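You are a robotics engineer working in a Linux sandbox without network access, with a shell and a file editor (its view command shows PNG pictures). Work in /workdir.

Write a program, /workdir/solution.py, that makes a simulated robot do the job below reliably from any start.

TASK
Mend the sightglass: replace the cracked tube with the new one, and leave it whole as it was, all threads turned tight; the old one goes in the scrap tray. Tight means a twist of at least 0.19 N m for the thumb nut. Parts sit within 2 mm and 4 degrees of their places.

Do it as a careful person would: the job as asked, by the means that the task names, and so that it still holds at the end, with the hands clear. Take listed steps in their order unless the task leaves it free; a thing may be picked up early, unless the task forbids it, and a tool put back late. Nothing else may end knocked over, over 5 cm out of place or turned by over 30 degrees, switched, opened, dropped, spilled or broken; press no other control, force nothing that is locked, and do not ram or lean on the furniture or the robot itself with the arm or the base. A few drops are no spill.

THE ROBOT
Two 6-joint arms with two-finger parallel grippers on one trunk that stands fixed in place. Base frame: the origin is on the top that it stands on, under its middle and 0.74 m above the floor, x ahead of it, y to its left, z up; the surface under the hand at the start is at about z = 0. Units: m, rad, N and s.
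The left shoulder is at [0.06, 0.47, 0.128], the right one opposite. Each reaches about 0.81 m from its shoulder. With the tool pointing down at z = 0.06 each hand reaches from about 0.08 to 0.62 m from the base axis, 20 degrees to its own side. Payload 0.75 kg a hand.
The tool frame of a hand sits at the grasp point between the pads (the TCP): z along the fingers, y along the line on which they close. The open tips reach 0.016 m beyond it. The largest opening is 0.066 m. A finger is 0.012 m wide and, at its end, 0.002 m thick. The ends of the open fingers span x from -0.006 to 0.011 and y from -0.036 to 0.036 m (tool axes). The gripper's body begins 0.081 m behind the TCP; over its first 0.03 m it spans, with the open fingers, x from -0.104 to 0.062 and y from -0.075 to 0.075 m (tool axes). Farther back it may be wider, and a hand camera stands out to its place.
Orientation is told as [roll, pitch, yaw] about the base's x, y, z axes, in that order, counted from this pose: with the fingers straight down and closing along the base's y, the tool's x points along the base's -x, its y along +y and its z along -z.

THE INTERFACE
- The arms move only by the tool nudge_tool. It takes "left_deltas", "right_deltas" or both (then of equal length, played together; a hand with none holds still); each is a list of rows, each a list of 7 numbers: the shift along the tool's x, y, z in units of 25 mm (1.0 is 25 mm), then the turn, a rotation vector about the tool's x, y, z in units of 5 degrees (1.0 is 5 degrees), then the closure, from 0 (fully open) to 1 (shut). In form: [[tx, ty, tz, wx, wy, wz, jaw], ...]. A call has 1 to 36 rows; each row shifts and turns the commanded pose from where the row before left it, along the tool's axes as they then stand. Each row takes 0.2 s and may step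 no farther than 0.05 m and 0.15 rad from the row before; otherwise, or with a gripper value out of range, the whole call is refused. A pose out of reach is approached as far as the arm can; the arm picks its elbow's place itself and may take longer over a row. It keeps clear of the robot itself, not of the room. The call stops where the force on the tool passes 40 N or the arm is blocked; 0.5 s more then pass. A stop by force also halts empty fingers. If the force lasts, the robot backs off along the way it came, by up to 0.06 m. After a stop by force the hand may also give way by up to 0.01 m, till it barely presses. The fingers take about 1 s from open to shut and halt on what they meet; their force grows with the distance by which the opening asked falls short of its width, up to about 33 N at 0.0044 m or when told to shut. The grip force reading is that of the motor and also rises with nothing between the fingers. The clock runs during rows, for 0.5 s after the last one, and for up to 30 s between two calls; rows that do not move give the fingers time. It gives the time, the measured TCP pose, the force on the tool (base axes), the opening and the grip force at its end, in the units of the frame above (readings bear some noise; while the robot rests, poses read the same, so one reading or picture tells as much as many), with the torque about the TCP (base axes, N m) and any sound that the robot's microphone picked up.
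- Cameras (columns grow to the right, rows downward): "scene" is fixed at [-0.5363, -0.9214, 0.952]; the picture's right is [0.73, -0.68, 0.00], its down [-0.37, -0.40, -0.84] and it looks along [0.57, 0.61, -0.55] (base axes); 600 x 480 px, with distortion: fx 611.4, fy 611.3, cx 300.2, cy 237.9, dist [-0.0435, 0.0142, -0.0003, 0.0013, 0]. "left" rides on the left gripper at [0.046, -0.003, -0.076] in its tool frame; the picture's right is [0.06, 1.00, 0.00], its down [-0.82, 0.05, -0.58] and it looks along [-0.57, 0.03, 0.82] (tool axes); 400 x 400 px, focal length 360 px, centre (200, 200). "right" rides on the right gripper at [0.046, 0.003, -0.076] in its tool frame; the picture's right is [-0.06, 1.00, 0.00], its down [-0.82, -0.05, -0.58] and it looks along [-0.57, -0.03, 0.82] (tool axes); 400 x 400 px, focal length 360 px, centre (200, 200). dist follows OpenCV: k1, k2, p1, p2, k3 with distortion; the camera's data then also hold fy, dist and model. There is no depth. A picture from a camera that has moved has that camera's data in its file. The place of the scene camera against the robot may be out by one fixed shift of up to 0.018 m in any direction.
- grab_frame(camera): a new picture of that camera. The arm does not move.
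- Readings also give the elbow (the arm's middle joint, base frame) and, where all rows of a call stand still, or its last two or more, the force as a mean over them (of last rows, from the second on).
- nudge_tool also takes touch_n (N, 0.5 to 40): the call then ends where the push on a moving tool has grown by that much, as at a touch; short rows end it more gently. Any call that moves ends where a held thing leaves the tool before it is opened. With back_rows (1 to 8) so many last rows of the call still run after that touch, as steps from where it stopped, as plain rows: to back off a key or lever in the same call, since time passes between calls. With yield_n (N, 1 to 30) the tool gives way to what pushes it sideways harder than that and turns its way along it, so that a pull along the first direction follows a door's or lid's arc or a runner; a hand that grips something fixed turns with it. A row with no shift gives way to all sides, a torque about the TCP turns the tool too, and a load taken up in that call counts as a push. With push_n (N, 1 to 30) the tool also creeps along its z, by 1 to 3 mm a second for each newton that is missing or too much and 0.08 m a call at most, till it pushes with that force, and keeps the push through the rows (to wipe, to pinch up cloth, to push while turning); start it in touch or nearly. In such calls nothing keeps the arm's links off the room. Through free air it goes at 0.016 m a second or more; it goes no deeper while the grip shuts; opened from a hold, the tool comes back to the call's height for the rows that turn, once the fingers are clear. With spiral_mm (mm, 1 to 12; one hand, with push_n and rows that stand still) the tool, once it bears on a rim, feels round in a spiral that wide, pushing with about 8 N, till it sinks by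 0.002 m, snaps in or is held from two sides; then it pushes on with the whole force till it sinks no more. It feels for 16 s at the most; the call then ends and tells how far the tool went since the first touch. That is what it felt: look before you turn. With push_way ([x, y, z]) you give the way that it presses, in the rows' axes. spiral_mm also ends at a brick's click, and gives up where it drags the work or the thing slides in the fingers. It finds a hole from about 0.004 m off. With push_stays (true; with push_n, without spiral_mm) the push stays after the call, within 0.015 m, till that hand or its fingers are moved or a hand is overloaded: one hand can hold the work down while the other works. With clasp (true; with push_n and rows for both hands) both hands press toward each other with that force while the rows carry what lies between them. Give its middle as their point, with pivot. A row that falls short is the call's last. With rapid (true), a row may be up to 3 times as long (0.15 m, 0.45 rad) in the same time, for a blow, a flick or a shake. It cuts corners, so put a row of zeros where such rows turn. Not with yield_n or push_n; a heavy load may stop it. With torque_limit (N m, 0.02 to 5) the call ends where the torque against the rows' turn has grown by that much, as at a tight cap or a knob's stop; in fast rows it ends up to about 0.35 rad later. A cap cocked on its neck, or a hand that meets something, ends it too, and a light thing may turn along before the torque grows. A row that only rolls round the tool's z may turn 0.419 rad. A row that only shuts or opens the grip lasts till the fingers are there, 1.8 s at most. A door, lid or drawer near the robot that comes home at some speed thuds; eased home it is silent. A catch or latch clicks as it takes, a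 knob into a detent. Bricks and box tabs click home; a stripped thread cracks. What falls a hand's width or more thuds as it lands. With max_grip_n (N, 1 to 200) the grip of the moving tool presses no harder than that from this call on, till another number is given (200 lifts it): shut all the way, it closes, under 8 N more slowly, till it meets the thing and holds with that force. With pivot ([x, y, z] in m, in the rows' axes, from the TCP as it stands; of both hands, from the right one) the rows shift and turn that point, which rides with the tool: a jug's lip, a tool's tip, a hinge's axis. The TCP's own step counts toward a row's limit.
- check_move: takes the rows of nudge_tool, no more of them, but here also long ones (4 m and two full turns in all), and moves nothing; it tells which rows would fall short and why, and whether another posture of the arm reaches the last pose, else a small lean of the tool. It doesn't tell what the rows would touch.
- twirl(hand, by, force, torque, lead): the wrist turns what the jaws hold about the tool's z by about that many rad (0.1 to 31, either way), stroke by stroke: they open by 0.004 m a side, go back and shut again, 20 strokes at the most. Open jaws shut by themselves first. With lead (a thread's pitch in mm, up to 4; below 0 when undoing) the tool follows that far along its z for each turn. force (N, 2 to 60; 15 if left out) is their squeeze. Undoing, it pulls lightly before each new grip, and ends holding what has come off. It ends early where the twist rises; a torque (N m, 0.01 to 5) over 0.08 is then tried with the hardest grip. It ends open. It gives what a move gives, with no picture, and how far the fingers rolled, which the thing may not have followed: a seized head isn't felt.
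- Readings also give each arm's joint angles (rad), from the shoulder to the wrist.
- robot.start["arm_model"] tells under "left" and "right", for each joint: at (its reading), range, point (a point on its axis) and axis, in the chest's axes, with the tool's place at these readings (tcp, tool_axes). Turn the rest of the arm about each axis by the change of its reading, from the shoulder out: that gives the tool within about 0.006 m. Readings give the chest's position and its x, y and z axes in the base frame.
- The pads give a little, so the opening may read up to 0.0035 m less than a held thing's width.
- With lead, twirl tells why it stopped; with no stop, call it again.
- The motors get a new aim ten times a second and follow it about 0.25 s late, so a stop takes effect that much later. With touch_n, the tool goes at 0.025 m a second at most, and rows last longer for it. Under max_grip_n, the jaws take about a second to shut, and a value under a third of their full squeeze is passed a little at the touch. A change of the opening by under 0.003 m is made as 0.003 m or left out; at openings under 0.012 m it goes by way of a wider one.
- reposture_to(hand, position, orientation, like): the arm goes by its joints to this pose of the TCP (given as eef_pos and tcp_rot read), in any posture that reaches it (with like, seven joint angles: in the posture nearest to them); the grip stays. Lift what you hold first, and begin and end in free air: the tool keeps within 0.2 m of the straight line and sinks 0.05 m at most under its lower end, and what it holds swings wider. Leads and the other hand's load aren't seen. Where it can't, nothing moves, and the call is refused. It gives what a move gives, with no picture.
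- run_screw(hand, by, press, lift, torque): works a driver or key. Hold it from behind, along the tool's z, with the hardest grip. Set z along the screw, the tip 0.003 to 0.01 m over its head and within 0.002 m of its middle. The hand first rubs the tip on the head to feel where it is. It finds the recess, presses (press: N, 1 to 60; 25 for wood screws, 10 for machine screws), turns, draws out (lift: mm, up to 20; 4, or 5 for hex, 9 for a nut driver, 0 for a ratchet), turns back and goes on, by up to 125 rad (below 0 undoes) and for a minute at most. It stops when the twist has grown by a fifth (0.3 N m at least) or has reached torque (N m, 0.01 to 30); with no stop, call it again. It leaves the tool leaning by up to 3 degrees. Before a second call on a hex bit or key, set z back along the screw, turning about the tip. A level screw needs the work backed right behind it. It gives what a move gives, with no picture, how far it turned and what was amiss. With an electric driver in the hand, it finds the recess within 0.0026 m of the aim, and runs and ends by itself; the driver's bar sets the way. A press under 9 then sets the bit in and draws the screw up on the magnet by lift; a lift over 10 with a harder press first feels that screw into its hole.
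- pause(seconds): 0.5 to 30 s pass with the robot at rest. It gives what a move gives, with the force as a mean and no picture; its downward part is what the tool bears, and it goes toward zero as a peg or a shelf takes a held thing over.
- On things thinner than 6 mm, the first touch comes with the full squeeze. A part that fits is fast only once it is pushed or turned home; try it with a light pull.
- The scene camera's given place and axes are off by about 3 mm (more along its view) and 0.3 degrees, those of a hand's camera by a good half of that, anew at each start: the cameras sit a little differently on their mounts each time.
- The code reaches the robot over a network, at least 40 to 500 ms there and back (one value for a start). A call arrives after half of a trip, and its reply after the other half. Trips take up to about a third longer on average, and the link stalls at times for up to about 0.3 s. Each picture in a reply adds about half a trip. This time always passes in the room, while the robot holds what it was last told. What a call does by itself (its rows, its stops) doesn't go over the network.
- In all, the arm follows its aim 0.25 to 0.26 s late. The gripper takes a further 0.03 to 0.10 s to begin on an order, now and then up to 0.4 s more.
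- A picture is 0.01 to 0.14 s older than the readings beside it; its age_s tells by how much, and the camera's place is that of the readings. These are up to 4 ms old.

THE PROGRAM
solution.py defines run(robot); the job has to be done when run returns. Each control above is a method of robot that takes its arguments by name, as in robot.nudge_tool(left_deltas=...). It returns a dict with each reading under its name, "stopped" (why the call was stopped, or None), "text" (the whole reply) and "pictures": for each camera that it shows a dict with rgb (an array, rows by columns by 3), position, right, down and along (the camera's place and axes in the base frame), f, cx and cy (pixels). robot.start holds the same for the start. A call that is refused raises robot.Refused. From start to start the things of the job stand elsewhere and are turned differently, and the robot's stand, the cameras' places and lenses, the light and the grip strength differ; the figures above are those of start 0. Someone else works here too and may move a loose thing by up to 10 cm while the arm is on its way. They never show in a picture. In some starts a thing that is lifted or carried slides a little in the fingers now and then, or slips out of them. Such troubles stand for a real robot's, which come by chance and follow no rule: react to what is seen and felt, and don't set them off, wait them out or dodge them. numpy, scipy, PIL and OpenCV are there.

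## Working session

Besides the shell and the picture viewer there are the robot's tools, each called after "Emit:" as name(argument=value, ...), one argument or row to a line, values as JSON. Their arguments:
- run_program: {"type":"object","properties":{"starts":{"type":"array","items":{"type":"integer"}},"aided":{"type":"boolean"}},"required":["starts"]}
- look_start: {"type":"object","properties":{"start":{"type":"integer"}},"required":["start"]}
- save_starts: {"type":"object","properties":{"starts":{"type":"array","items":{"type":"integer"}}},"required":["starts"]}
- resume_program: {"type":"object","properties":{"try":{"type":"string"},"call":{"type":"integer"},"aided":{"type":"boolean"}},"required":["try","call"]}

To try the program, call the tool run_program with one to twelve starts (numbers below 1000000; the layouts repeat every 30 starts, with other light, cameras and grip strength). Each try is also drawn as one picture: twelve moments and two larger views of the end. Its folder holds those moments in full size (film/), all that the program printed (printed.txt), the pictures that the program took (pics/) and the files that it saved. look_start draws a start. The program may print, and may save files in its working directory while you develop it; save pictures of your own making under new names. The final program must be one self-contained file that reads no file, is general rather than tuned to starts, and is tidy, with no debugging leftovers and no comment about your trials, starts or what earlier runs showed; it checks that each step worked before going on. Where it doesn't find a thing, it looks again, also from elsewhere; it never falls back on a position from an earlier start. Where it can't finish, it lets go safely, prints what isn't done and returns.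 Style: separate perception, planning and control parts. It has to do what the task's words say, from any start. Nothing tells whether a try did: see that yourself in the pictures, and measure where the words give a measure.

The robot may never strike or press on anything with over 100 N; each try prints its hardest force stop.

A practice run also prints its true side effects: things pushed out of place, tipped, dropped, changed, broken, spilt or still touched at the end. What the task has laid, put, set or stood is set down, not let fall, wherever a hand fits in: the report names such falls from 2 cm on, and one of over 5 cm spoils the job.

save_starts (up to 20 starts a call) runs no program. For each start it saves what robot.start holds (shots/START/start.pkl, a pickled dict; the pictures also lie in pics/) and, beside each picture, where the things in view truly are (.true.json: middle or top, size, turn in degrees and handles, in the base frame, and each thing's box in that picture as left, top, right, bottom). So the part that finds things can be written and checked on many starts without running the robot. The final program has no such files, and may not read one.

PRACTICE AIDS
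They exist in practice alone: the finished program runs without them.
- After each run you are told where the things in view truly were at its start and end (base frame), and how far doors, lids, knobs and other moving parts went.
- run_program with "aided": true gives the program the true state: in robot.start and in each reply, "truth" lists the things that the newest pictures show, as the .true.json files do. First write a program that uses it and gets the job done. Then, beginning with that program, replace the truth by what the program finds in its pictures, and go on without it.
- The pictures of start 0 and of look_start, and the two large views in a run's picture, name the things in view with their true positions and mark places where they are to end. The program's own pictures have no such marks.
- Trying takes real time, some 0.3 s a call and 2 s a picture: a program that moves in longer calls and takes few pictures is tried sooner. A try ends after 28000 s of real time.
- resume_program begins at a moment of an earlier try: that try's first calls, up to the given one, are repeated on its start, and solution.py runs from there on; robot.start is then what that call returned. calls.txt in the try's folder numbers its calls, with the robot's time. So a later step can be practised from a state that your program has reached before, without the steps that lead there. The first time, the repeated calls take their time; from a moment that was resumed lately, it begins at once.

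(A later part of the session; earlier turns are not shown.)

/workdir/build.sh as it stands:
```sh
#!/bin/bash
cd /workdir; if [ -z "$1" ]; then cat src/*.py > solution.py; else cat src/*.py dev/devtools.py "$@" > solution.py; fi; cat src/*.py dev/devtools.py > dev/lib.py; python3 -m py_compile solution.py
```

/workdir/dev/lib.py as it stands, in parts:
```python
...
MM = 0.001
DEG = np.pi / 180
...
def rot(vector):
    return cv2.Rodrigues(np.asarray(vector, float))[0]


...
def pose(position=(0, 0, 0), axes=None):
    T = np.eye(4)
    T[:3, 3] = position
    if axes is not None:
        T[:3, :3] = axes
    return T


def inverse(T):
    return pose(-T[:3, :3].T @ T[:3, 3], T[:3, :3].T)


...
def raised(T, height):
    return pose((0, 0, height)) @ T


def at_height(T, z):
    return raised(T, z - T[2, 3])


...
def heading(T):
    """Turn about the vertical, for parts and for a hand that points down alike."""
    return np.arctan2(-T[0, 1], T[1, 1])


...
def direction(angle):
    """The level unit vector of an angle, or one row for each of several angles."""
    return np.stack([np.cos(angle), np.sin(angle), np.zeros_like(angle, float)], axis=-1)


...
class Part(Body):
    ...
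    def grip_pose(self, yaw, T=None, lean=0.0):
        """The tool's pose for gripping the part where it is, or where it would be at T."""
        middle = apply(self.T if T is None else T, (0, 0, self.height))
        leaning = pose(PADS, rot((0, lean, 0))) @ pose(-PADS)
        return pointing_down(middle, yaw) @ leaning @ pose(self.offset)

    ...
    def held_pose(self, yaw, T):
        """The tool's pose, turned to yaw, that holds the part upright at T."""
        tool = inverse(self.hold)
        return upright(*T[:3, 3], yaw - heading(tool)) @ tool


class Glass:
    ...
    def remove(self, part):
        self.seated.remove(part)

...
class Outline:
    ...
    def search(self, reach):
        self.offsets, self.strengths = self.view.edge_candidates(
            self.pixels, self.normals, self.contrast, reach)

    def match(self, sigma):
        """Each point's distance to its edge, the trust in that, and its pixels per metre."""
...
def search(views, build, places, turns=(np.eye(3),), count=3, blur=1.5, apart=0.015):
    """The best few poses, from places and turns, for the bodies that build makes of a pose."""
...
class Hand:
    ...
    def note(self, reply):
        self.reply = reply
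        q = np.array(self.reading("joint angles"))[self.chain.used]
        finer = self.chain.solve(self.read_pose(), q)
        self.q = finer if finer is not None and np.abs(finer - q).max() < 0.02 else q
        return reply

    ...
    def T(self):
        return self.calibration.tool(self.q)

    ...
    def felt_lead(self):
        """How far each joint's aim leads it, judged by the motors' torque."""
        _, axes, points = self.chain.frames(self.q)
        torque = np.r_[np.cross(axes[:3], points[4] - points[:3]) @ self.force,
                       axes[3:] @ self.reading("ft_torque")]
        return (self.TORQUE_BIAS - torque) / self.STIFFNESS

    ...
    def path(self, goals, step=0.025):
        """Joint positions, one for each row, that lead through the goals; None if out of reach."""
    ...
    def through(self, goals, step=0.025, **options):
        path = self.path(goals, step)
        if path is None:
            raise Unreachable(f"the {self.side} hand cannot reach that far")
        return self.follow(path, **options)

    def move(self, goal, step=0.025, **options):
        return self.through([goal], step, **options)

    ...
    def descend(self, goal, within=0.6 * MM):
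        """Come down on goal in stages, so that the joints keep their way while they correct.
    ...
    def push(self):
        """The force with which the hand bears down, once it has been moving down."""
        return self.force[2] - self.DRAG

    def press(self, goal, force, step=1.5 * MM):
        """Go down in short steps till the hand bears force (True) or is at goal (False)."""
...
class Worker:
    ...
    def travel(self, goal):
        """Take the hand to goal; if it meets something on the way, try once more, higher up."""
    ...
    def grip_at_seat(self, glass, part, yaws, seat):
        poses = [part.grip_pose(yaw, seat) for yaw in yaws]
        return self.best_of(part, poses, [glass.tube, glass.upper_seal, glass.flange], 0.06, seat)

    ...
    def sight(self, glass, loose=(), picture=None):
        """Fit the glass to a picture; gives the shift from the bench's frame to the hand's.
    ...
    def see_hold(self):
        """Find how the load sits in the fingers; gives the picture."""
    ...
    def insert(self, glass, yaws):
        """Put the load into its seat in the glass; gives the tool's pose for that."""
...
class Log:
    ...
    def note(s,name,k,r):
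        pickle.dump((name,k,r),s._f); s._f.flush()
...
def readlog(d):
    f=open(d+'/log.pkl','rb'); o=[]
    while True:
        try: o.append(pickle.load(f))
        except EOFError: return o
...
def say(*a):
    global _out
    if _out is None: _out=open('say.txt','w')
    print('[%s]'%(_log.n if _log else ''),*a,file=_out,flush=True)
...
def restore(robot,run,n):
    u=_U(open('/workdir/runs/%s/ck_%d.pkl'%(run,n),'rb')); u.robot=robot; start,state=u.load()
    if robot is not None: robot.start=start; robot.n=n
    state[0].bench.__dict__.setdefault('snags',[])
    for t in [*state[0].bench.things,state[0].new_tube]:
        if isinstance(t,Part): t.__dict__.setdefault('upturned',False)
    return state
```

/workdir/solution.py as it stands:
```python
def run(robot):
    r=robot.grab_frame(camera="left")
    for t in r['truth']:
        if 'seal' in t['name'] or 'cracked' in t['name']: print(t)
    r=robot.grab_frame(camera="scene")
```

Emit:
resume_program(
  try="123_start276",
  call=302,
  aided=true,
)

```text
start 276: the program ran to its end; ended at 605 s after 2 calls; force stops 0; side effects: sg tube old is still touched; picture: runs/126_start276/film.png
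truly, at the start (base frame, m): new tube middle [0.13, 0.277, 0.038], turned -169.0 degrees; top flange middle [0.12, 0.11, 0.152], turned -90.0 degrees; thumb nut middle [0.164, 0.11, 0.164], turned -90.0 degrees; thumb nut middle [0.098, 0.148, 0.164], turned -90.0 degrees; thumb nut middle [0.098, 0.072, 0.164], turned -90.0 degrees; cracked tube middle [0.12, 0.11, 0.099], turned -90.0 degrees; leaflet middle [0.433, 0.25, 0.133], turned -88.0 degrees
truly, at the end (base frame, m): rubber seal middle [0.122, 0.109, 0.071], turned -90.0 degrees; new tube middle [0.13, 0.277, 0.038], turned -169.0 degrees; rubber seal middle [0.232, 0.298, 0.006], turned -32.0 degrees; top flange middle [-0.032, 0.26, 0.017], turned -90.0 degrees; thumb nut middle [-0.112, 0.17, 0.018], turned -36.0 degrees; thumb nut middle [-0.133, 0.321, 0.018], turned -59.0 degrees; cracked tube middle [0.126, 0.109, 0.117], turned -92.0 degrees; can bell middle [-0.15, 0.09, 0.015], turned -77.0 degrees; leaflet middle [0.433, 0.25, 0.133], turned -88.0 degrees; scrap tray middle [0.013, -0.22, 0.02], turned -106.0 degrees
{'name': 'rubber seal', 'centre': [0.122, 0.109, 0.071], 'size': [0.05, 0.05, 0.011], 'yaw': -90.0, 'tilt': 18, 'foot_top_z': [0.055, 0.087]}
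{'name': 'rubber seal', 'centre': [0.232, 0.298, 0.006], 'size': [0.05, 0.05, 0.011], 'yaw': -32.0, 'tilt': 180, 'foot_top_z': [0.0, 0.011]}
{'name': 'cracked tube', 'centre': [0.126, 0.109, 0.117], 'size': [0.044, 0.044, 0.076], 'yaw': -92.0, 'tilt': 8, 'foot_top_z': [0.076, 0.158]}
```

Emit:
resume_program(
  try="123_start276",
  call=303,
  aided=true,
)

```text
start 276: the program ran to its end; ended at 608 s after 2 calls; force stops 0; side effects: sg tube old is still touched; picture: runs/127_start276/film.png
truly, at the start (base frame, m): new tube middle [0.13, 0.277, 0.038], turned -169.0 degrees; top flange middle [0.12, 0.11, 0.152], turned -90.0 degrees; thumb nut middle [0.164, 0.11, 0.164], turned -90.0 degrees; thumb nut middle [0.098, 0.148, 0.164], turned -90.0 degrees; thumb nut middle [0.098, 0.072, 0.164], turned -90.0 degrees; cracked tube middle [0.12, 0.11, 0.099], turned -90.0 degrees; leaflet middle [0.433, 0.25, 0.133], turned -88.0 degrees
truly, at the end (base frame, m): rubber seal middle [0.126, 0.111, 0.098], turned -91.0 degrees; new tube middle [0.13, 0.277, 0.038], turned -169.0 degrees; rubber seal middle [0.232, 0.298, 0.006], turned -32.0 degrees; top flange middle [-0.032, 0.26, 0.017], turned -90.0 degrees; thumb nut middle [-0.112, 0.17, 0.018], turned -36.0 degrees; thumb nut middle [-0.133, 0.321, 0.018], turned -59.0 degrees; cracked tube middle [0.122, 0.109, 0.146], turned -92.0 degrees; can bell middle [-0.15, 0.09, 0.015], turned -77.0 degrees; leaflet middle [0.433, 0.25, 0.133], turned -88.0 degrees; scrap tray middle [0.013, -0.22, 0.02], turned -106.0 degrees
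{'name': 'rubber seal', 'centre': [0.126, 0.111, 0.098], 'size': [0.05, 0.05, 0.011], 'yaw': -91.0, 'tilt': 29, 'foot_top_z': [0.077, 0.119]}
{'name': 'rubber seal', 'centre': [0.232, 0.298, 0.006], 'size': [0.05, 0.05, 0.011], 'yaw': -32.0, 'tilt': 180, 'foot_top_z': [0.0, 0.011]}
{'name': 'cracked tube', 'centre': [0.122, 0.109, 0.145], 'size': [0.044, 0.044, 0.076], 'yaw': -92.0, 'tilt': 1, 'foot_top_z': [0.107, 0.184]}
```

```bash
cd /workdir; cat > /tmp/cl.py <<'E'
import sys,glob,re; sys.path.insert(0,'dev')
from lib import *
for f in sorted(glob.glob('runs/*/say.txt')):
    txt=open(f,errors='ignore').read()
    ns=[(int(m.group(1)),m.group(2)) for m in re.finditer(r"\[(\d+)\] NOTE (cling|empty)",txt)]
    if not ns: continue
    d=f[:-8]; L=readlog(d)
    first=int(re.match(r'\[(\d+)\]',txt).group(1))
    for n,k in ns:
        r=L[n-first][2] if len(L)>n-first else {}
        print(d,first,n,k,[(t['name'][-4:],t['centre'],t['tilt']) for t in r.get('truth',[]) if ('seal' in t['name'] or 'cracked' in t['name']) and t['centre'][2]>.03],'FAILED' in txt)
E
python3 /tmp/cl.py
```

```text
runs/048_start170 0 291 cling [('seal', [0.172, 0.11, 0.11], 2), ('tube', [0.171, 0.11, 0.146], 2)] False
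runs/050_start182 0 317 cling [('seal', [0.174, 0.11, 0.114], 5), ('tube', [0.171, 0.112, 0.149], 5)] False
runs/074_start185 289 319 cling [('seal', [0.176, 0.108, 0.099], 28), ('tube', [0.173, 0.11, 0.145], 1)] False
runs/075_start198 0 305 cling [('seal', [0.125, 0.11, 0.109], 3), ('tube', [0.124, 0.11, 0.145], 2)] True
runs/075_start201 0 302 cling [('seal', [0.173, 0.111, 0.111], 2), ('tube', [0.172, 0.11, 0.147], 2)] False
runs/081_start320 0 310 cling [('seal', [0.175, 0.108, 0.1], 25), ('tube', [0.173, 0.11, 0.145], 1)] False
runs/081_start321 0 297 empty [('seal', [0.174, 0.112, 0.109], 6), ('tube', [0.17, 0.112, 0.144], 6)] False
runs/082_start330 0 304 cling [('seal', [0.222, 0.11, 0.11], 2), ('tube', [0.22, 0.11, 0.146], 2)] False
runs/082_start330 0 368 cling [('seal', [0.22, 0.112, 0.113], 4), ('tube', [0.218, 0.112, 0.148], 4)] False
runs/082_start330 0 418 cling [('seal', [0.221, 0.113, 0.113], 4), ('tube', [0.219, 0.111, 0.148], 4)] False
runs/090_start315 0 313 cling [('seal', [0.172, 0.115, 0.096], 24), ('tube', [0.17, 0.112, 0.145], 2)] False
```

```bash
cd /workdir; for r in 074_start185 081_start320 090_start315; do echo == $r; ls runs/$r/ck* | tr '\n' ' '; echo; sed -n '/===== take_tube_out/,/===== put_tube_in/p' runs/$r/say.txt | grep -v "fit \|hold " | sed -n '6,22p' | cut -c1-200; done; head -3 runs/074_start185/calls.txt; grep -A3 FAILED runs/075_start198/say.txt | cut -c1-200
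```

```text
== 074_start185
runs/074_start185/ck_398.pkl runs/074_start185/ck_433.pkl 
[309] press  True t538 p [176.61 105.35 137.06] yaw0 miss [-0.8  -0.54  5.6  -0.07  0.15 -0.01] w43.0 Fz15 Tz0.02 TRUE [0.176, 0.109] foot 0.061 tilt 5
[312] press  True t541 p [180.62 105.48 137.54] yaw-0 miss [-0.83 -0.42  5.45 -0.14  0.16 -0.06] w43.0 Fz17 Tz0.04 TRUE [0.178, 0.109] foot 0.061 tilt 8
[317] draw_out  True t547 p [180.97 105.53 151.08] yaw-0  w43.0 Fz-6 Tz0.03 TRUE [0.178, 0.109] foot 0.074 tilt 8
[319] NOTE cling
[329] descend  True t561 p [166.11 106.53 150.66] yaw1 miss [-0.08  0.28 -0.04 -0.04 -0.08  0.4 ] w43.0 Fz-5 Tz0.02 TRUE [0.17, 0.11] foot 0.076 tilt 1
[342] press  True t577 p [167.87 104.74 135.23] yaw0 miss [ 1.67 -1.51  2.53 -0.59 -0.34 -0.  ] w43.0 Fz18 Tz0.06 TRUE [0.171, 0.108] foot 0.061 tilt 0
[342] insert   t577 p [167.87 104.74 135.23] yaw0  w43.0 Fz18 Tz0.06 TRUE [0.171, 0.108] foot 0.061 tilt 0
[345] release   t580 p [168.09 103.52 171.24] yaw0  w56.0 Fz-5 Tz-0.04 
[356] descend  True t593 p [168.16 104.88 136.5 ] yaw0 miss [-0.19  0.34  1.13  0.02  0.07 -0.14] w56.0 Fz-6 Tz-0.02 
[357] grasp ['cracked tube'] True t594 p [167.85 104.83 138.16] yaw0  w43.0 Fz1 Tz-0.02 TRUE [0.171, 0.108] foot 0.062 tilt 0
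[359] press  True t597 p [167.79 104.73 137.15] yaw0 miss [-0.06 -0.1   4.99 -0.29 -0.11  0.02] w43.0 Fz15 Tz0.08 TRUE [0.171, 0.108] foot 0.061 tilt 0
[362] press  True t600 p [171.59 104.67 137.98] yaw-0 miss [-0.15 -0.06  5.76 -0.13  0.14 -0.14] w43.0 Fz15 Tz0.00 TRUE [0.173, 0.108] foot 0.061 tilt 3
[365] press  True t604 p [175.55 104.75 138.6 ] yaw-0 miss [-0.19 -0.    5.53 -0.26  0.27 -0.22] w43.0 Fz17 Tz-0.06 TRUE [0.175, 0.108] foot 0.061 tilt 5
[368] press  True t608 p [179.05 104.58 139.18] yaw-0 miss [-0.73 -0.17  5.47 -0.27  0.27 -0.35] w43.0 Fz17 Tz-0.14 TRUE [0.176, 0.108] foot 0.061 tilt 8
[373] draw_out  True t613 p [178.79 104.93 153.95] yaw-0  w43.0 Fz-5 Tz0.06 TRUE [0.176, 0.108] foot 0.075 tilt 8
[375]  empty False [0.17 0.33 0.34]
[386] descend  True t631 p [299.24 -10.61 107.59] yaw15 miss [-0.26 -0.45 -0.89 -0.05  0.1  -0.14] w43.0 Fz1 Tz0.02 TRUE [0.302, -0.007] foot 0.031 tilt 1
== 081_start320
runs/081_start320/ck_19.pkl runs/081_start320/ck_204.pkl runs/081_start320/ck_241.pkl runs/081_start320/ck_275.pkl runs/081_start320/ck_34.pkl runs/081_start320/ck_388.pkl runs/081_start320/ck_423.pkl runs/081_start320/ck_461.pkl runs/081_start320/ck_503.pkl runs/081_start320/ck_710.pkl runs/081_start320/ck_770.pkl runs/081_start320/ck_826.pkl 
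[300] press  True t524 p [176.06 106.   136.95] yaw-1 miss [-0.35 -1.24  5.56 -0.36 -0.12 -0.05] w42.8 Fz16 Tz-0.04 TRUE [0.175, 0.108] foot 0.061 tilt 5
[303] press  True t528 p [180.27 106.23 137.82] yaw-1 miss [-0.18 -0.95  5.8  -0.38  0.03  0.13] w42.8 Fz17 Tz-0.04 TRUE [0.178, 0.108] foot 0.061 tilt 8
[308] draw_out  True t534 p [180.19 106.01 151.94] yaw-1  w42.8 Fz-6 Tz0.00 TRUE [0.178, 0.108] foot 0.075 tilt 8
[310] NOTE cling
[318] descend  True t545 p [166.3  107.67 149.78] yaw-1 miss [-0.03 -0.24 -0.89 -0.31  0.23 -0.15] w42.8 Fz4 Tz0.04 TRUE [0.169, 0.11] foot 0.075 tilt 1
[329] press  True t558 p [167.13 107.88 135.55] yaw-1 miss [ 0.8  -0.04  2.88  0.02 -0.13 -0.23] w42.8 Fz16 Tz-0.02 TRUE [0.17, 0.11] foot 0.061 tilt 1
[329] insert   t558 p [167.13 107.88 135.55] yaw-1  w42.8 Fz16 Tz-0.02 TRUE [0.17, 0.11] foot 0.061 tilt 1
[332] release   t562 p [166.53 109.17 167.99] yaw-1  w55.9 Fz-6 Tz0.00 
[346] descend  True t579 p [168.48 109.45 135.74] yaw-1 miss [-0.24  1.04 -0.    0.25  0.07 -0.12] w55.9 Fz-2 Tz0.03 
[347] grasp ['cracked tube'] True t580 p [168.38 109.76 135.63] yaw-1  w42.8 Fz-0 Tz-0.04 TRUE [0.17, 0.111] foot 0.061 tilt 1
[349] press  True t583 p [168.87 108.25 134.99] yaw-1 miss [ 0.48 -1.51  5.35 -0.52 -0.21  0.01] w42.8 Fz16 Tz0.00 TRUE [0.17, 0.11] foot 0.061 tilt 0
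[352] press  True t586 p [172.09 108.17 135.73] yaw-1 miss [-0.72 -0.03  5.69 -0.26  0.08 -0.  ] w42.8 Fz17 Tz0.09 TRUE [0.171, 0.11] foot 0.061 tilt 2
[356] press  True t591 p [176.1  107.6  136.35] yaw-1 miss [-0.72 -0.57  5.45 -0.46  0.06  0.13] w42.8 Fz16 Tz0.03 TRUE [0.174, 0.11] foot 0.061 tilt 5
[359] press  True t595 p [180.2  107.43 137.02] yaw-0 miss [-0.66 -0.69  5.48 -0.37  0.25  0.31] w42.8 Fz19 Tz-0.02 TRUE [0.176, 0.11] foot 0.061 tilt 8
[364] draw_out  True t600 p [180.62 107.1  151.34] yaw-0  w42.8 Fz-6 Tz0.02 TRUE [0.177, 0.109] foot 0.075 tilt 8
[366]  empty False [0.1  0.28 0.32]
[374] descend  True t614 p [160.61 -60.64 106.77] yaw0 miss [ 0.6  -0.61  0.63 -0.4  -0.11  0.44] w42.8 Fz4 Tz-0.03 TRUE [0.164, -0.059] foot 0.033 tilt 1
== 090_start315
runs/090_start315/ck_19.pkl runs/090_start315/ck_199.pkl runs/090_start315/ck_240.pkl runs/090_start315/ck_279.pkl runs/090_start315/ck_34.pkl runs/090_start315/ck_423.pkl runs/090_start315/ck_495.pkl runs/090_start315/ck_537.pkl 
[303] press  True t634 p [172.93 108.8  135.2 ] yaw-2 miss [-0.23 -0.23  5.46 -0.37 -0.02  0.03] w42.9 Fz14 Tz0.03 TRUE [0.175, 0.111] foot 0.061 tilt 5
[306] press  True t638 p [176.96 108.32 136.16] yaw-2 miss [-0.25 -0.57  5.84 -0.29  0.05 -0.03] w42.9 Fz15 Tz0.04 TRUE [0.177, 0.111] foot 0.061 tilt 8
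[311] draw_out  True t646 p [176.43 108.19 150.52] yaw-2  w42.9 Fz-6 Tz0.06 TRUE [0.177, 0.111] foot 0.075 tilt 7
[313] NOTE cling
[324] descend  True t666 p [163.38 107.51 150.02] yaw-2 miss [-0.56  0.14  0.67  0.06  0.19 -0.06] w42.9 Fz-6 Tz0.03 TRUE [0.169, 0.109] foot 0.077 tilt 1
[332] press  True t678 p [163.99 105.61 142.49] yaw-2 miss [ 0.05 -1.76 11.14 -0.65 -0.06 -0.19] w42.9 Fz18 Tz-0.03 TRUE [0.169, 0.107] foot 0.069 tilt 1
[342] descend  True t695 p [163.96 107.29 149.05] yaw-2 miss [ 0.05 -0.61 -0.02 -0.21 -0.04  0.36] w42.9 Fz0 Tz0.00 TRUE [0.169, 0.109] foot 0.076 tilt 1
[349] press  True t706 p [164.75 108.78 141.41] yaw-2 miss [ 0.84  0.89 10.35 -0.1  -0.13 -0.03] w42.9 Fz15 Tz-0.01 TRUE [0.169, 0.111] foot 0.068 tilt 1
[357] descend  True t720 p [164.53 108.11 149.8 ] yaw-2 miss [-0.09  0.23  1.15 -0.07 -0.05  0.22] w42.9 Fz-0 Tz-0.04 TRUE [0.17, 0.11] foot 0.077 tilt 1
[371] press  True t742 p [165.02 108.12 133.52] yaw-2 miss [ 0.41  0.24  2.87 -0.54 -0.27 -0.09] w42.9 Fz15 Tz0.07 TRUE [0.17, 0.11] foot 0.061 tilt 0
[371] insert   t742 p [165.02 108.12 133.52] yaw-2  w42.9 Fz15 Tz0.07 TRUE [0.17, 0.11] foot 0.061 tilt 0
[374] release   t746 p [164.59 111.23 169.85] yaw-2  w55.9 Fz-5 Tz0.00 
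[383] descend  True t760 p [165.27 106.82 136.  ] yaw-2 miss [-0.46 -0.34  0.22 -0.01  0.18  0.17] w55.9 Fz4 Tz0.03 
[384] grasp ['cracked tube'] True t762 p [165.36 106.52 135.71] yaw-2  w42.9 Fz9 Tz0.00 TRUE [0.17, 0.109] foot 0.061 tilt 1
[385] press  True t764 p [165.36 106.42 135.61] yaw-2 miss [-0.  -0.1  5.9  0.   0.   0. ] w42.9 Fz14 Tz0.00 TRUE [0.17, 0.109] foot 0.061 tilt 0
[389] press  True t770 p [168.85 106.22 136.27] yaw-2 miss [-0.47 -0.09  5.62 -0.32  0.02 -0.14] w42.9 Fz19 Tz-0.01 TRUE [0.172, 0.108] foot 0.061 tilt 3
[391] press  True t773 p [172.1  105.64 137.25] yaw-2 miss [-1.22 -0.55  5.76 -0.12  0.31 -0.08] w42.9 Fz14 Tz-0.10 TRUE [0.174, 0.108] foot 0.061 tilt 5
1 0.5 s grab_frame
2 2.9 s check_move
3 6.9 s nudge_tool
[883] FAILED Unfinished('the scrap tray is not to be found') sees_tube_in_tray:2078 < scrap_tube:2097 < drive:2251
```

```bash
cd /workdir; ls runs/*start185/ck_289.pkl; cat > dev/hang.py <<'E'

HANG={185:('CK185',289),320:('081_start320',275),315:('090_start315',279),276:('124_start276',262),
      330:('082_start330',None),321:('081_start321',None)}
def seal_state():
    return [(t['name'][-4:],t['centre'],t['tilt']) for t in _log.truth if ('seal' in t['name'] or 'cracked' in t['name']) and t['centre'][2]>.03]
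def setup(robot):
    global _log,SAVE
    SAVE=False
    import glob,re
    S=int(os.getcwd().split('start')[-1]); run,ck=HANG[S]
    if ck is None: ck=int(re.search(r'CHECKPOINT (\d+) take_seal_off',open('/workdir/runs/%s/say.txt'%run).read()).group(1))
    now=robot.start
    robot=_log=Log(robot,None)
    job,k0=restore(robot,run,ck)
    left,glass=job.left,job.glass; hand=left.hand; tube=job.old_tube
    hand.note(now); hand.jaw=1.0; hand.load=tube; tube.hold=inverse(tube.grip_pose(0,np.eye(4))); glass.remove(tube)
    hand.lead=np.clip(hand.felt_lead(),-hand.BAND,hand.BAND); hand.pressing=False
    return job,left,glass,hand,tube
def peek(tag):
    _log.grab_frame(camera='left'); print(tag,seal_state())
E
sed -i "s/CK185/$(ls runs/*start185/ck_289.pkl | head -1 | cut -d/ -f2)/" dev/hang.py
cat > /tmp/h1.py <<'E'
def run(robot):
    job,left,glass,hand,tube=setup(robot)
    left.see_hold(); print('begin',seal_state())
    yaws=glass.rod_yaws[:1]
    grip=left.grip_at_seat(glass,tube,yaws,glass.seat(tube))
    left.travel(raised(grip,0.042))
    seat=left.sight(glass,[],left.see_hold())@glass.seat(tube); print('above',seal_state())
    goal=tube.held_pose(heading(grip),seat)
    for aside,height in ((7,38),(7,32),(7,26),(5,21),(3,17),(1,14),(0,11)):
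        hand.move(raised(goal@pose((aside*MM,0,0)),height*MM),step=0.004,rest=2)
        peek('%d %d F%.0f'%(aside,height,hand.push()))
    hand.press(raised(goal,-3*MM),10); peek('pressed %.1f'%((hand.T[2,3]-goal[2,3])/MM))
E
./build.sh dev/trace.py dev/hang.py /tmp/h1.py
```

```text
runs/072_start185/ck_289.pkl
```

Emit:
resume_program(
  try="123_start276",
  call=303,
  aided=true,
)

```text
start 276: the program ran to its end; ended at 632 s after 24 calls; force stops 0; side effects: sg tube old is still touched; picture: runs/128_start276/film.png
truly, at the start (base frame, m): new tube middle [0.13, 0.277, 0.038], turned -169.0 degrees; top flange middle [0.12, 0.11, 0.152], turned -90.0 degrees; thumb nut middle [0.164, 0.11, 0.164], turned -90.0 degrees; thumb nut middle [0.098, 0.148, 0.164], turned -90.0 degrees; thumb nut middle [0.098, 0.072, 0.164], turned -90.0 degrees; cracked tube middle [0.12, 0.11, 0.099], turned -90.0 degrees; leaflet middle [0.433, 0.25, 0.133], turned -88.0 degrees
truly, at the end (base frame, m): rubber seal middle [0.128, 0.115, 0.067], turned -96.0 degrees; new tube middle [0.13, 0.277, 0.038], turned -169.0 degrees; top flange middle [-0.032, 0.26, 0.017], turned -90.0 degrees; thumb nut middle [-0.112, 0.17, 0.018], turned -36.0 degrees; thumb nut middle [0.261, 0.389, 0.018], turned 47.0 degrees; thumb nut middle [-0.133, 0.321, 0.018], turned -59.0 degrees; cracked tube middle [0.12, 0.108, 0.108], turned -92.0 degrees; can bell middle [-0.15, 0.09, 0.015], turned -77.0 degrees; leaflet middle [0.433, 0.25, 0.133], turned -88.0 degrees; scrap tray middle [0.013, -0.22, 0.02], turned -106.0 degrees
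begin [('seal', [0.126, 0.111, 0.098], 29), ('tube', [0.122, 0.109, 0.145], 1)]
above [('seal', [0.127, 0.112, 0.094], 32), ('tube', [0.123, 0.109, 0.142], 1)]
7 38 F-2 [('seal', [0.118, 0.113, 0.087], 34), ('tube', [0.114, 0.11, 0.136], 1)]
7 32 F-3 [('seal', [0.129, 0.117, 0.068], 11), ('tube', [0.111, 0.11, 0.129], 1)]
7 26 F0 [('seal', [0.129, 0.117, 0.068], 11), ('tube', [0.111, 0.11, 0.125], 1)]
5 21 F0 [('seal', [0.129, 0.117, 0.068], 11), ('tube', [0.115, 0.112, 0.12], 1)]
3 17 F0 [('seal', [0.129, 0.117, 0.068], 11), ('tube', [0.118, 0.111, 0.114], 1)]
1 14 F-0 [('seal', [0.129, 0.117, 0.068], 11), ('tube', [0.12, 0.11, 0.111], 1)]
0 11 F-2 [('seal', [0.129, 0.117, 0.068], 11), ('tube', [0.121, 0.111, 0.109], 1)]
pressed 9.5 [('seal', [0.128, 0.115, 0.067], 10), ('tube', [0.12, 0.108, 0.108], 1)]
```

```bash
cd /workdir; cat > /tmp/h2.py <<'E'
def run(robot):
    job,left,glass,hand,tube=setup(robot)
    peek('begin')
    T=hand.T; edge=pose((-0.022,0,tube.height))
    start=raised(T,-0.010)@edge@pose(axes=rot((0,-9*DEG,0)))@inverse(edge)
    back=-direction(heading(start))
    for d in (3,6):
        hand.move(pose(back*d*MM)@T,rest=2); peek('aside %d F%s'%(d,hand.force))
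    hand.through([raised(start,0.026),raised(start,0.045)],step=0.005,rest=2); peek('up')
E
./build.sh dev/trace.py dev/hang.py /tmp/h2.py
```

```text
(no output)
```

Emit:
resume_program(
  try="123_start276",
  call=301,
  aided=true,
)

```text
start 276: the program ran to its end; ended at 610 s after 7 calls; force stops 0; side effects: sg tube old is still touched; picture: runs/129_start276/film.png
truly, at the start (base frame, m): new tube middle [0.13, 0.277, 0.038], turned -169.0 degrees; top flange middle [0.12, 0.11, 0.152], turned -90.0 degrees; thumb nut middle [0.164, 0.11, 0.164], turned -90.0 degrees; thumb nut middle [0.098, 0.148, 0.164], turned -90.0 degrees; thumb nut middle [0.098, 0.072, 0.164], turned -90.0 degrees; cracked tube middle [0.12, 0.11, 0.099], turned -90.0 degrees; leaflet middle [0.433, 0.25, 0.133], turned -88.0 degrees
truly, at the end (base frame, m): rubber seal middle [0.119, 0.111, 0.064], turned -91.0 degrees; new tube middle [0.13, 0.277, 0.038], turned -169.0 degrees; rubber seal middle [0.232, 0.298, 0.006], turned -32.0 degrees; top flange middle [-0.032, 0.26, 0.017], turned -90.0 degrees; thumb nut middle [-0.112, 0.17, 0.018], turned -36.0 degrees; thumb nut middle [-0.133, 0.321, 0.018], turned -59.0 degrees; cracked tube middle [0.122, 0.11, 0.145], turned -92.0 degrees; can bell middle [-0.15, 0.09, 0.015], turned -77.0 degrees; leaflet middle [0.433, 0.25, 0.133], turned -88.0 degrees; scrap tray middle [0.013, -0.22, 0.02], turned -106.0 degrees
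begin [('seal', [0.122, 0.109, 0.069], 12), ('tube', [0.126, 0.109, 0.113], 8)]
aside 3 F[3.49, -9.59, -1.13] [('seal', [0.119, 0.109, 0.069], 14), ('tube', [0.123, 0.109, 0.114], 8)]
aside 6 F[3.9, -11.57, 1.12] [('seal', [0.119, 0.111, 0.064], 0), ('tube', [0.12, 0.11, 0.112], 8)]
up [('seal', [0.119, 0.111, 0.064], 0), ('tube', [0.122, 0.11, 0.145], 1)]
```

Emit:
resume_program(
  try="090_start315",
  call=310,
  aided=true,
)

```text
start 315: the program ran to its end; ended at 653 s after 7 calls; force stops 0; side effects: sg tube old is still touched; picture: runs/130_start315/film.png
truly, at the start (base frame, m): new tube middle [0.248, 0.438, 0.038], turned 176.0 degrees; top flange middle [0.17, 0.11, 0.152], turned -90.0 degrees; thumb nut middle [0.214, 0.11, 0.164], turned -90.0 degrees; thumb nut middle [0.148, 0.072, 0.164], turned -90.0 degrees; cracked tube middle [0.17, 0.11, 0.099], turned -90.0 degrees; scrap tray top [0.086, -0.194, 0.004], turned -64.0 degrees; leaflet middle [0.437, 0.276, 0.133], turned -108.0 degrees
truly, at the end (base frame, m): rubber seal middle [0.168, 0.112, 0.065], turned -91.0 degrees; new tube middle [0.248, 0.438, 0.038], turned 176.0 degrees; rubber seal middle [0.038, 0.247, 0.006], turned -61.0 degrees; top flange middle [0.189, 0.293, 0.017], turned -88.0 degrees; thumb nut middle [-0.019, 0.176, 0.018], turned -32.0 degrees; thumb nut middle [-0.052, 0.242, 0.018], turned -35.0 degrees; thumb nut middle [-0.104, 0.303, 0.018], turned -60.0 degrees; cracked tube middle [0.171, 0.112, 0.145], turned -90.0 degrees; scrap tray top [0.086, -0.194, 0.004], turned -64.0 degrees; can bell middle [-0.1, 0.09, 0.015], turned -77.0 degrees; leaflet middle [0.437, 0.276, 0.133], turned -108.0 degrees; scrap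 tray middle [0.086, -0.194, 0.02], turned -64.0 degrees
begin [('seal', [0.172, 0.11, 0.07], 7), ('tube', [0.178, 0.11, 0.113], 8)]
aside 3 F[4.91, -9.99, 0.51] [('seal', [0.169, 0.112, 0.067], 9), ('tube', [0.174, 0.112, 0.111], 8)]
aside 6 F[5.04, -9.31, 0.39] [('seal', [0.168, 0.112, 0.065], 4), ('tube', [0.171, 0.111, 0.113], 8)]
up [('seal', [0.168, 0.112, 0.065], 4), ('tube', [0.171, 0.112, 0.145], 1)]
```

```bash
cd /workdir; sed -i 's/raised(T,-0.010)/raised(T,-0.0065)/' /tmp/h2.py; python3 - <<'E'
s=open('/tmp/h2.py').read()
s=s.replace("    hand.through([raised(start,0.026)","    hand.move(pose(back*6*MM)@raised(T,0.007),rest=2); peek('lift')\n    hand.through([raised(start,0.026)")
open('/tmp/h2.py','w').write(s)
E
./build.sh dev/trace.py dev/hang.py /tmp/h2.py
```

```text
(no output)
```

Emit:
resume_program(
  try="123_start276",
  call=300,
  aided=true,
)

```text
start 276: the program ran to its end; ended at 610 s after 9 calls; force stops 0; side effects: sg tube old is still touched; picture: runs/131_start276/film.png
truly, at the start (base frame, m): new tube middle [0.13, 0.277, 0.038], turned -169.0 degrees; top flange middle [0.12, 0.11, 0.152], turned -90.0 degrees; thumb nut middle [0.164, 0.11, 0.164], turned -90.0 degrees; thumb nut middle [0.098, 0.148, 0.164], turned -90.0 degrees; thumb nut middle [0.098, 0.072, 0.164], turned -90.0 degrees; cracked tube middle [0.12, 0.11, 0.099], turned -90.0 degrees; leaflet middle [0.433, 0.25, 0.133], turned -88.0 degrees
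truly, at the end (base frame, m): rubber seal middle [0.121, 0.109, 0.064], turned -92.0 degrees; new tube middle [0.13, 0.277, 0.038], turned -169.0 degrees; rubber seal middle [0.232, 0.298, 0.006], turned -32.0 degrees; top flange middle [-0.032, 0.26, 0.017], turned -90.0 degrees; thumb nut middle [-0.112, 0.17, 0.018], turned -36.0 degrees; thumb nut middle [0.261, 0.389, 0.018], turned 47.0 degrees; thumb nut middle [-0.133, 0.321, 0.018], turned -59.0 degrees; cracked tube middle [0.122, 0.109, 0.145], turned -92.0 degrees; can bell middle [-0.15, 0.09, 0.015], turned -77.0 degrees; leaflet middle [0.433, 0.25, 0.133], turned -88.0 degrees; scrap tray middle [0.013, -0.22, 0.02], turned -106.0 degrees
begin [('seal', [0.121, 0.109, 0.066], 6), ('tube', [0.127, 0.109, 0.108], 8)]
aside 3 F[3.28, -8.2, -0.62] [('seal', [0.121, 0.109, 0.064], 0), ('tube', [0.125, 0.108, 0.108], 8)]
aside 6 F[3.98, -11.35, 1.02] [('tube', [0.12, 0.109, 0.108], 8)]
lift [('tube', [0.12, 0.11, 0.113], 8)]
up [('seal', [0.121, 0.109, 0.064], 0), ('tube', [0.122, 0.109, 0.145], 1)]
```

Emit:
resume_program(
  try="090_start315",
  call=309,
  aided=true,
)

```text
start 315: the program ran to its end; ended at 654 s after 9 calls; force stops 0; side effects: sg tube old is still touched; picture: runs/132_start315/film.png
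truly, at the start (base frame, m): new tube middle [0.248, 0.438, 0.038], turned 176.0 degrees; top flange middle [0.17, 0.11, 0.152], turned -90.0 degrees; thumb nut middle [0.214, 0.11, 0.164], turned -90.0 degrees; thumb nut middle [0.148, 0.072, 0.164], turned -90.0 degrees; cracked tube middle [0.17, 0.11, 0.099], turned -90.0 degrees; scrap tray top [0.086, -0.194, 0.004], turned -64.0 degrees; leaflet middle [0.437, 0.276, 0.133], turned -108.0 degrees
truly, at the end (base frame, m): rubber seal middle [0.169, 0.111, 0.064], turned -90.0 degrees; new tube middle [0.248, 0.438, 0.038], turned 176.0 degrees; rubber seal middle [0.038, 0.247, 0.006], turned -61.0 degrees; top flange middle [0.189, 0.293, 0.017], turned -88.0 degrees; thumb nut middle [-0.019, 0.176, 0.018], turned -32.0 degrees; thumb nut middle [-0.052, 0.242, 0.018], turned -35.0 degrees; thumb nut middle [-0.104, 0.303, 0.018], turned -60.0 degrees; cracked tube middle [0.173, 0.111, 0.147], turned -91.0 degrees; scrap tray top [0.086, -0.194, 0.004], turned -64.0 degrees; can bell middle [-0.1, 0.09, 0.015], turned -77.0 degrees; leaflet middle [0.437, 0.276, 0.133], turned -108.0 degrees; scrap tray middle [0.086, -0.194, 0.02], turned -64.0 degrees
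begin [('seal', [0.171, 0.111, 0.067], 7), ('tube', [0.177, 0.112, 0.108], 8)]
aside 3 F[4.78, -9.58, 0.21] [('seal', [0.17, 0.109, 0.065], 4), ('tube', [0.176, 0.11, 0.108], 8)]
aside 6 F[4.77, -9.36, 0.02] [('seal', [0.169, 0.111, 0.064], 0), ('tube', [0.171, 0.112, 0.108], 7)]
lift [('seal', [0.169, 0.111, 0.064], 0), ('tube', [0.17, 0.114, 0.113], 8)]
up [('seal', [0.169, 0.111, 0.064], 0), ('tube', [0.173, 0.111, 0.147], 1)]
```

Emit:
resume_program(
  try="081_start320",
  call=306,
  aided=true,
)

```text
start 320: the program ran to its end; ended at 538 s after 9 calls; force stops 0; side effects: sg tube old is still touched; picture: runs/133_start320/film.png
truly, at the start (base frame, m): new tube middle [0.194, 0.357, 0.038], turned 37.0 degrees; top flange middle [0.17, 0.11, 0.152], turned -90.0 degrees; thumb nut middle [0.214, 0.11, 0.164], turned -90.0 degrees; thumb nut middle [0.148, 0.148, 0.164], turned -90.0 degrees; thumb nut middle [0.148, 0.072, 0.164], turned -90.0 degrees; cracked tube middle [0.17, 0.11, 0.099], turned -90.0 degrees; scrap tray top [0.219, -0.233, 0.004], turned -76.0 degrees; leaflet middle [0.42, 0.268, 0.133], turned -80.0 degrees; scrap tray middle [0.219, -0.233, 0.02], turned -76.0 degrees
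truly, at the end (base frame, m): 
begin [('seal', [0.172, 0.108, 0.071], 6), ('tube', [0.178, 0.108, 0.107], 8)]
aside 3 F[5.18, -10.76, 0.99] [('seal', [0.171, 0.106, 0.071], 5), ('tube', [0.177, 0.106, 0.109], 8)]
aside 6 F[5.01, -9.46, -0.03] [('seal', [0.167, 0.107, 0.069], 7), ('tube', [0.173, 0.107, 0.109], 8)]
lift [('seal', [0.168, 0.106, 0.066], 7), ('tube', [0.17, 0.109, 0.113], 8)]
up [('seal', [0.168, 0.106, 0.066], 7), ('tube', [0.172, 0.108, 0.144], 1)]
```

Emit:
resume_program(
  try="074_start185",
  call=315,
  aided=true,
)

```text
start 185: the program ran to its end; ended at 551 s after 9 calls; force stops 0; side effects: sg tube old is still touched; picture: runs/134_start185/film.png
truly, at the start (base frame, m): new tube middle [0.015, 0.102, 0.038], turned 33.0 degrees; top flange middle [0.17, 0.11, 0.152], turned -90.0 degrees; thumb nut middle [0.214, 0.11, 0.164], turned -90.0 degrees; thumb nut middle [0.148, 0.148, 0.164], turned -90.0 degrees; thumb nut middle [0.148, 0.072, 0.164], turned -90.0 degrees; cracked tube middle [0.17, 0.11, 0.099], turned -90.0 degrees; scrap tray top [0.198, -0.226, 0.004], turned -66.0 degrees; leaflet middle [0.453, 0.317, 0.133], turned -81.0 degrees; scrap tray middle [0.198, -0.226, 0.02], turned -66.0 degrees
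truly, at the end (base frame, m): rubber seal middle [0.169, 0.109, 0.064], turned -91.0 degrees; new tube middle [0.015, 0.102, 0.038], turned 33.0 degrees; rubber seal middle [0.042, 0.252, 0.006], turned -61.0 degrees; top flange middle [0.183, 0.281, 0.017], turned -91.0 degrees; thumb nut middle [-0.028, 0.192, 0.018], turned -45.0 degrees; thumb nut middle [-0.047, 0.272, 0.018], turned -50.0 degrees; cracked tube middle [0.17, 0.109, 0.146], turned -90.0 degrees; scrap tray top [0.198, -0.226, 0.004], turned -66.0 degrees; leaflet middle [0.453, 0.317, 0.133], turned -81.0 degrees; scrap tray middle [0.198, -0.226, 0.02], turned -66.0 degrees
begin [('seal', [0.171, 0.109, 0.072], 5), ('tube', [0.178, 0.109, 0.109], 8)]
aside 3 F[4.26, -9.17, 1.02] [('seal', [0.169, 0.108, 0.07], 6), ('tube', [0.175, 0.109, 0.109], 8)]
aside 6 F[4.72, -9.63, 0.98] [('seal', [0.169, 0.109, 0.064], 0), ('tube', [0.171, 0.11, 0.108], 8)]
lift [('seal', [0.169, 0.109, 0.064], 0), ('tube', [0.17, 0.11, 0.115], 8)]
up [('seal', [0.169, 0.109, 0.064], 0), ('tube', [0.17, 0.109, 0.146], 1)]
```

Emit:
resume_program(
  try="082_start330",
  call=300,
  aided=true,
)

```text
start 330: the program ran to its end; ended at 538 s after 9 calls; force stops 0; side effects: sg tube old is still touched; picture: runs/135_start330/film.png
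truly, at the start (base frame, m): rubber seal middle [0.22, 0.11, 0.063], turned -90.0 degrees; new tube middle [0.271, 0.253, 0.038], turned 127.0 degrees; top flange middle [0.22, 0.11, 0.152], turned -90.0 degrees; thumb nut middle [0.264, 0.11, 0.164], turned -90.0 degrees; thumb nut middle [0.198, 0.148, 0.164], turned -90.0 degrees; thumb nut middle [0.198, 0.072, 0.164], turned -90.0 degrees; cracked tube middle [0.22, 0.11, 0.099], turned -90.0 degrees; scrap tray top [0.143, -0.185, 0.004], turned -78.0 degrees; leaflet middle [0.513, 0.299, 0.133], turned -92.0 degrees
truly, at the end (base frame, m): rubber seal middle [0.22, 0.111, 0.108], turned -89.0 degrees; new tube middle [0.271, 0.253, 0.038], turned 127.0 degrees; rubber seal middle [0.257, 0.351, 0.006], turned -59.0 degrees; top flange middle [0.056, 0.24, 0.017], turned -74.0 degrees; thumb nut middle [0.176, 0.27, 0.018], turned -65.0 degrees; thumb nut middle [-0.055, 0.281, 0.018], turned -80.0 degrees; cracked tube middle [0.219, 0.112, 0.144], turned -89.0 degrees; scrap tray top [0.143, -0.185, 0.004], turned -78.0 degrees; can bell middle [-0.05, 0.09, 0.015], turned -77.0 degrees; scrap tray middle [0.143, -0.185, 0.02], turned -78.0 degrees; leaflet middle [0.513, 0.299, 0.133], turned -92.0 degrees
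begin [('seal', [0.221, 0.11, 0.072], 7), ('tube', [0.225, 0.111, 0.107], 7)]
aside 3 F[5.29, -8.61, -0.33] [('seal', [0.219, 0.11, 0.073], 7), ('tube', [0.223, 0.11, 0.108], 7)]
aside 6 F[4.31, -8.32, -0.61] [('seal', [0.214, 0.11, 0.073], 7), ('tube', [0.218, 0.11, 0.108], 7)]
lift [('seal', [0.214, 0.111, 0.078], 7), ('tube', [0.219, 0.111, 0.113], 7)]
up [('seal', [0.22, 0.111, 0.108], 2), ('tube', [0.219, 0.112, 0.144], 2)]
```

Emit:
resume_program(
  try="081_start321",
  call=293,
  aided=true,
)

```text
start 321: the program ran to its end; ended at 528 s after 9 calls; force stops 0; side effects: sg tube old is still touched; picture: runs/136_start321/film.png
truly, at the start (base frame, m): rubber seal middle [0.17, 0.11, 0.063], turned -90.0 degrees; new tube middle [0.166, 0.247, 0.038], turned -177.0 degrees; top flange middle [0.17, 0.11, 0.152], turned -90.0 degrees; thumb nut middle [0.214, 0.11, 0.164], turned -90.0 degrees; thumb nut middle [0.148, 0.148, 0.164], turned -90.0 degrees; thumb nut middle [0.148, 0.072, 0.164], turned -90.0 degrees; cracked tube middle [0.17, 0.11, 0.099], turned -90.0 degrees; scrap tray top [0.261, -0.157, 0.004], turned -57.0 degrees; leaflet middle [0.405, 0.292, 0.133], turned -97.0 degrees; scrap tray middle [0.261, -0.157, 0.02], turned -57.0 degrees
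truly, at the end (base frame, m): 
begin [('seal', [0.174, 0.11, 0.069], 3), ('tube', [0.176, 0.11, 0.105], 3)]
aside 3 F[5.03, -10.41, 0.27] [('seal', [0.172, 0.108, 0.069], 3), ('tube', [0.174, 0.109, 0.104], 3)]
aside 6 F[2.96, -5.51, -2.29] [('seal', [0.167, 0.11, 0.069], 3), ('tube', [0.169, 0.11, 0.105], 3)]
lift [('seal', [0.167, 0.11, 0.078], 3), ('tube', [0.169, 0.11, 0.113], 3)]
up [('seal', [0.174, 0.109, 0.105], 6), ('tube', [0.17, 0.109, 0.14], 6)]
```

```bash
cd /workdir; cp dev/solution_v4.py solution.py; md5sum solution.py; diff -r src dev/src_v4 && echo "sources unchanged"; ls runs | tail -5; tail -3 runs/133_start320/calls.txt; tail -2 runs/128_start276/calls.txt; wc -l runs/133_start320/calls.txt runs/128_start276/calls.txt; cat dev/hang.py
```

```text
310bb226614b9bf5645c369a9c28898e  solution.py
sources unchanged
132_start315
133_start320
134_start185
135_start330
136_start321
313 535.2 s grab_frame
314 537.6 s nudge_tool
315 537.7 s grab_frame
326 631.5 s nudge_tool
327 631.8 s grab_frame
  315 runs/133_start320/calls.txt
  327 runs/128_start276/calls.txt
  642 total

HANG={185:('072_start185',289),320:('081_start320',275),315:('090_start315',279),276:('124_start276',262),
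      330:('082_start330',None),321:('081_start321',None)}
def seal_state():
    return [(t['name'][-4:],t['centre'],t['tilt']) for t in _log.truth if ('seal' in t['name'] or 'cracked' in t['name']) and t['centre'][2]>.03]
def setup(robot):
    global _log,SAVE
    SAVE=False
    import glob,re
    S=int(os.getcwd().split('start')[-1]); run,ck=HANG[S]
    if ck is None: ck=int(re.search(r'CHECKPOINT (\d+) take_seal_off',open('/workdir/runs/%s/say.txt'%run).read()).group(1))
    now=robot.start
    robot=_log=Log(robot,None)
    job,k0=restore(robot,run,ck)
    left,glass=job.left,job.glass; hand=left.hand; tube=job.old_tube
    hand.note(now); hand.jaw=1.0; hand.load=tube; tube.hold=inverse(tube.grip_pose(0,np.eye(4))); glass.remove(tube)
    hand.lead=np.clip(hand.felt_lead(),-hand.BAND,hand.BAND); hand.pressing=False
    return job,left,glass,hand,tube
def peek(tag):
    _log.grab_frame(camera='left'); print(tag,seal_state())
```

```bash
cd /workdir; cat > /tmp/h3.py <<'E'
def run(robot):
    job,left,glass,hand,tube=setup(robot)
    yaws=glass.rod_yaws[:1]
    grip=left.grip_at_seat(glass,tube,yaws,glass.seat(tube))
    hand.move(raised(grip,0.03),step=0.005,rest=2)
    seat=left.sight(glass,[],left.see_hold())@glass.seat(tube); print('above',seal_state())
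    goal=tube.held_pose(heading(grip),seat)
    hand.descend(raised(goal,0.018))
    hand.press(raised(goal,-3*MM),4); peek('pressed %.1f'%((hand.T[2,3]-goal[2,3])/MM))
    for k,angle in enumerate(np.arange(0,721,60)*DEG):
        aim=pose(5*MM*direction(angle))@goal
        hand.move(at_height(aim,hand.T[2,3]-(hand.push()<5)*1.0*MM),rest=2); hand.pressing=True
        peek('%d h%.1f F%.0f'%(angle/DEG,(hand.T[2,3]-goal[2,3])/MM,hand.push()))
        if hand.T[2,3]<goal[2,3]+3*MM: break
    hand.move(raised(goal,0.02),step=0.004,rest=2); peek('up')
    hand.descend(raised(goal,0.015))
    hand.press(raised(goal,-3*MM),10); peek('pressed %.1f'%((hand.T[2,3]-goal[2,3])/MM))
E
./build.sh dev/trace.py dev/hang.py /tmp/h3.py
```

```text
(no output)
```

Emit:
resume_program(
  try="123_start276",
  call=347,
  aided=true,
)

```text
start 276: the program ran to its end; ended at 740 s after 58 calls; force stops 0; side effects: sg tube old is still touched; picture: runs/137_start276/film.png
truly, at the start (base frame, m): new tube middle [0.13, 0.277, 0.038], turned -169.0 degrees; top flange middle [0.12, 0.11, 0.152], turned -90.0 degrees; thumb nut middle [0.164, 0.11, 0.164], turned -90.0 degrees; thumb nut middle [0.098, 0.148, 0.164], turned -90.0 degrees; thumb nut middle [0.098, 0.072, 0.164], turned -90.0 degrees; cracked tube middle [0.12, 0.11, 0.099], turned -90.0 degrees; leaflet middle [0.433, 0.25, 0.133], turned -88.0 degrees
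truly, at the end (base frame, m): rubber seal middle [0.121, 0.11, 0.064], turned -109.0 degrees; new tube middle [0.13, 0.277, 0.038], turned -169.0 degrees; top flange middle [-0.032, 0.26, 0.017], turned -90.0 degrees; thumb nut middle [-0.112, 0.17, 0.018], turned -36.0 degrees; thumb nut middle [0.261, 0.389, 0.018], turned 47.0 degrees; thumb nut middle [-0.133, 0.321, 0.018], turned -59.0 degrees; cracked tube middle [0.119, 0.11, 0.106], turned -93.0 degrees; can bell middle [-0.15, 0.09, 0.015], turned -77.0 degrees; leaflet middle [0.433, 0.25, 0.133], turned -88.0 degrees; scrap tray middle [0.013, -0.22, 0.02], turned -106.0 degrees
above [('seal', [0.131, 0.114, 0.068], 11), ('tube', [0.121, 0.11, 0.131], 1)]
pressed 10.0 [('seal', [0.131, 0.114, 0.068], 11), ('tube', [0.119, 0.109, 0.109], 1)]
0 h10.1 F-4 [('seal', [0.132, 0.114, 0.068], 11), ('tube', [0.122, 0.11, 0.109], 0)]
59 h10.4 F-2 [('tube', [0.122, 0.113, 0.109], 0)]
119 h10.1 F-2 [('tube', [0.12, 0.113, 0.109], 0)]
180 h9.9 F-5 [('tube', [0.117, 0.111, 0.109], 0)]
239 h9.6 F-3 [('tube', [0.117, 0.108, 0.109], 0)]
300 h10.0 F-1 [('seal', [0.129, 0.112, 0.068], 11), ('tube', [0.119, 0.107, 0.109], 2)]
360 h9.7 F-1 [('seal', [0.129, 0.112, 0.068], 10), ('tube', [0.124, 0.11, 0.109], 2)]
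420 h8.8 F-3 [('seal', [0.125, 0.115, 0.069], 14), ('tube', [0.122, 0.114, 0.108], 2)]
479 h9.6 F-1 [('seal', [0.124, 0.116, 0.07], 16), ('tube', [0.12, 0.115, 0.109], 1)]
540 h9.4 F-4 [('seal', [0.121, 0.113, 0.069], 13), ('tube', [0.117, 0.113, 0.108], 1)]
600 h7.7 F-6 [('seal', [0.12, 0.11, 0.064], 1), ('tube', [0.116, 0.108, 0.107], 1)]
660 h7.5 F-4 [('seal', [0.12, 0.109, 0.064], 1), ('tube', [0.118, 0.107, 0.107], 3)]
720 h6.3 F-1 [('seal', [0.121, 0.11, 0.065], 4), ('tube', [0.123, 0.109, 0.105], 2)]
up [('seal', [0.121, 0.11, 0.064], 0), ('tube', [0.119, 0.111, 0.118], 3)]
pressed 6.7 [('seal', [0.121, 0.11, 0.064], 0), ('tube', [0.119, 0.111, 0.106], 5)]
```

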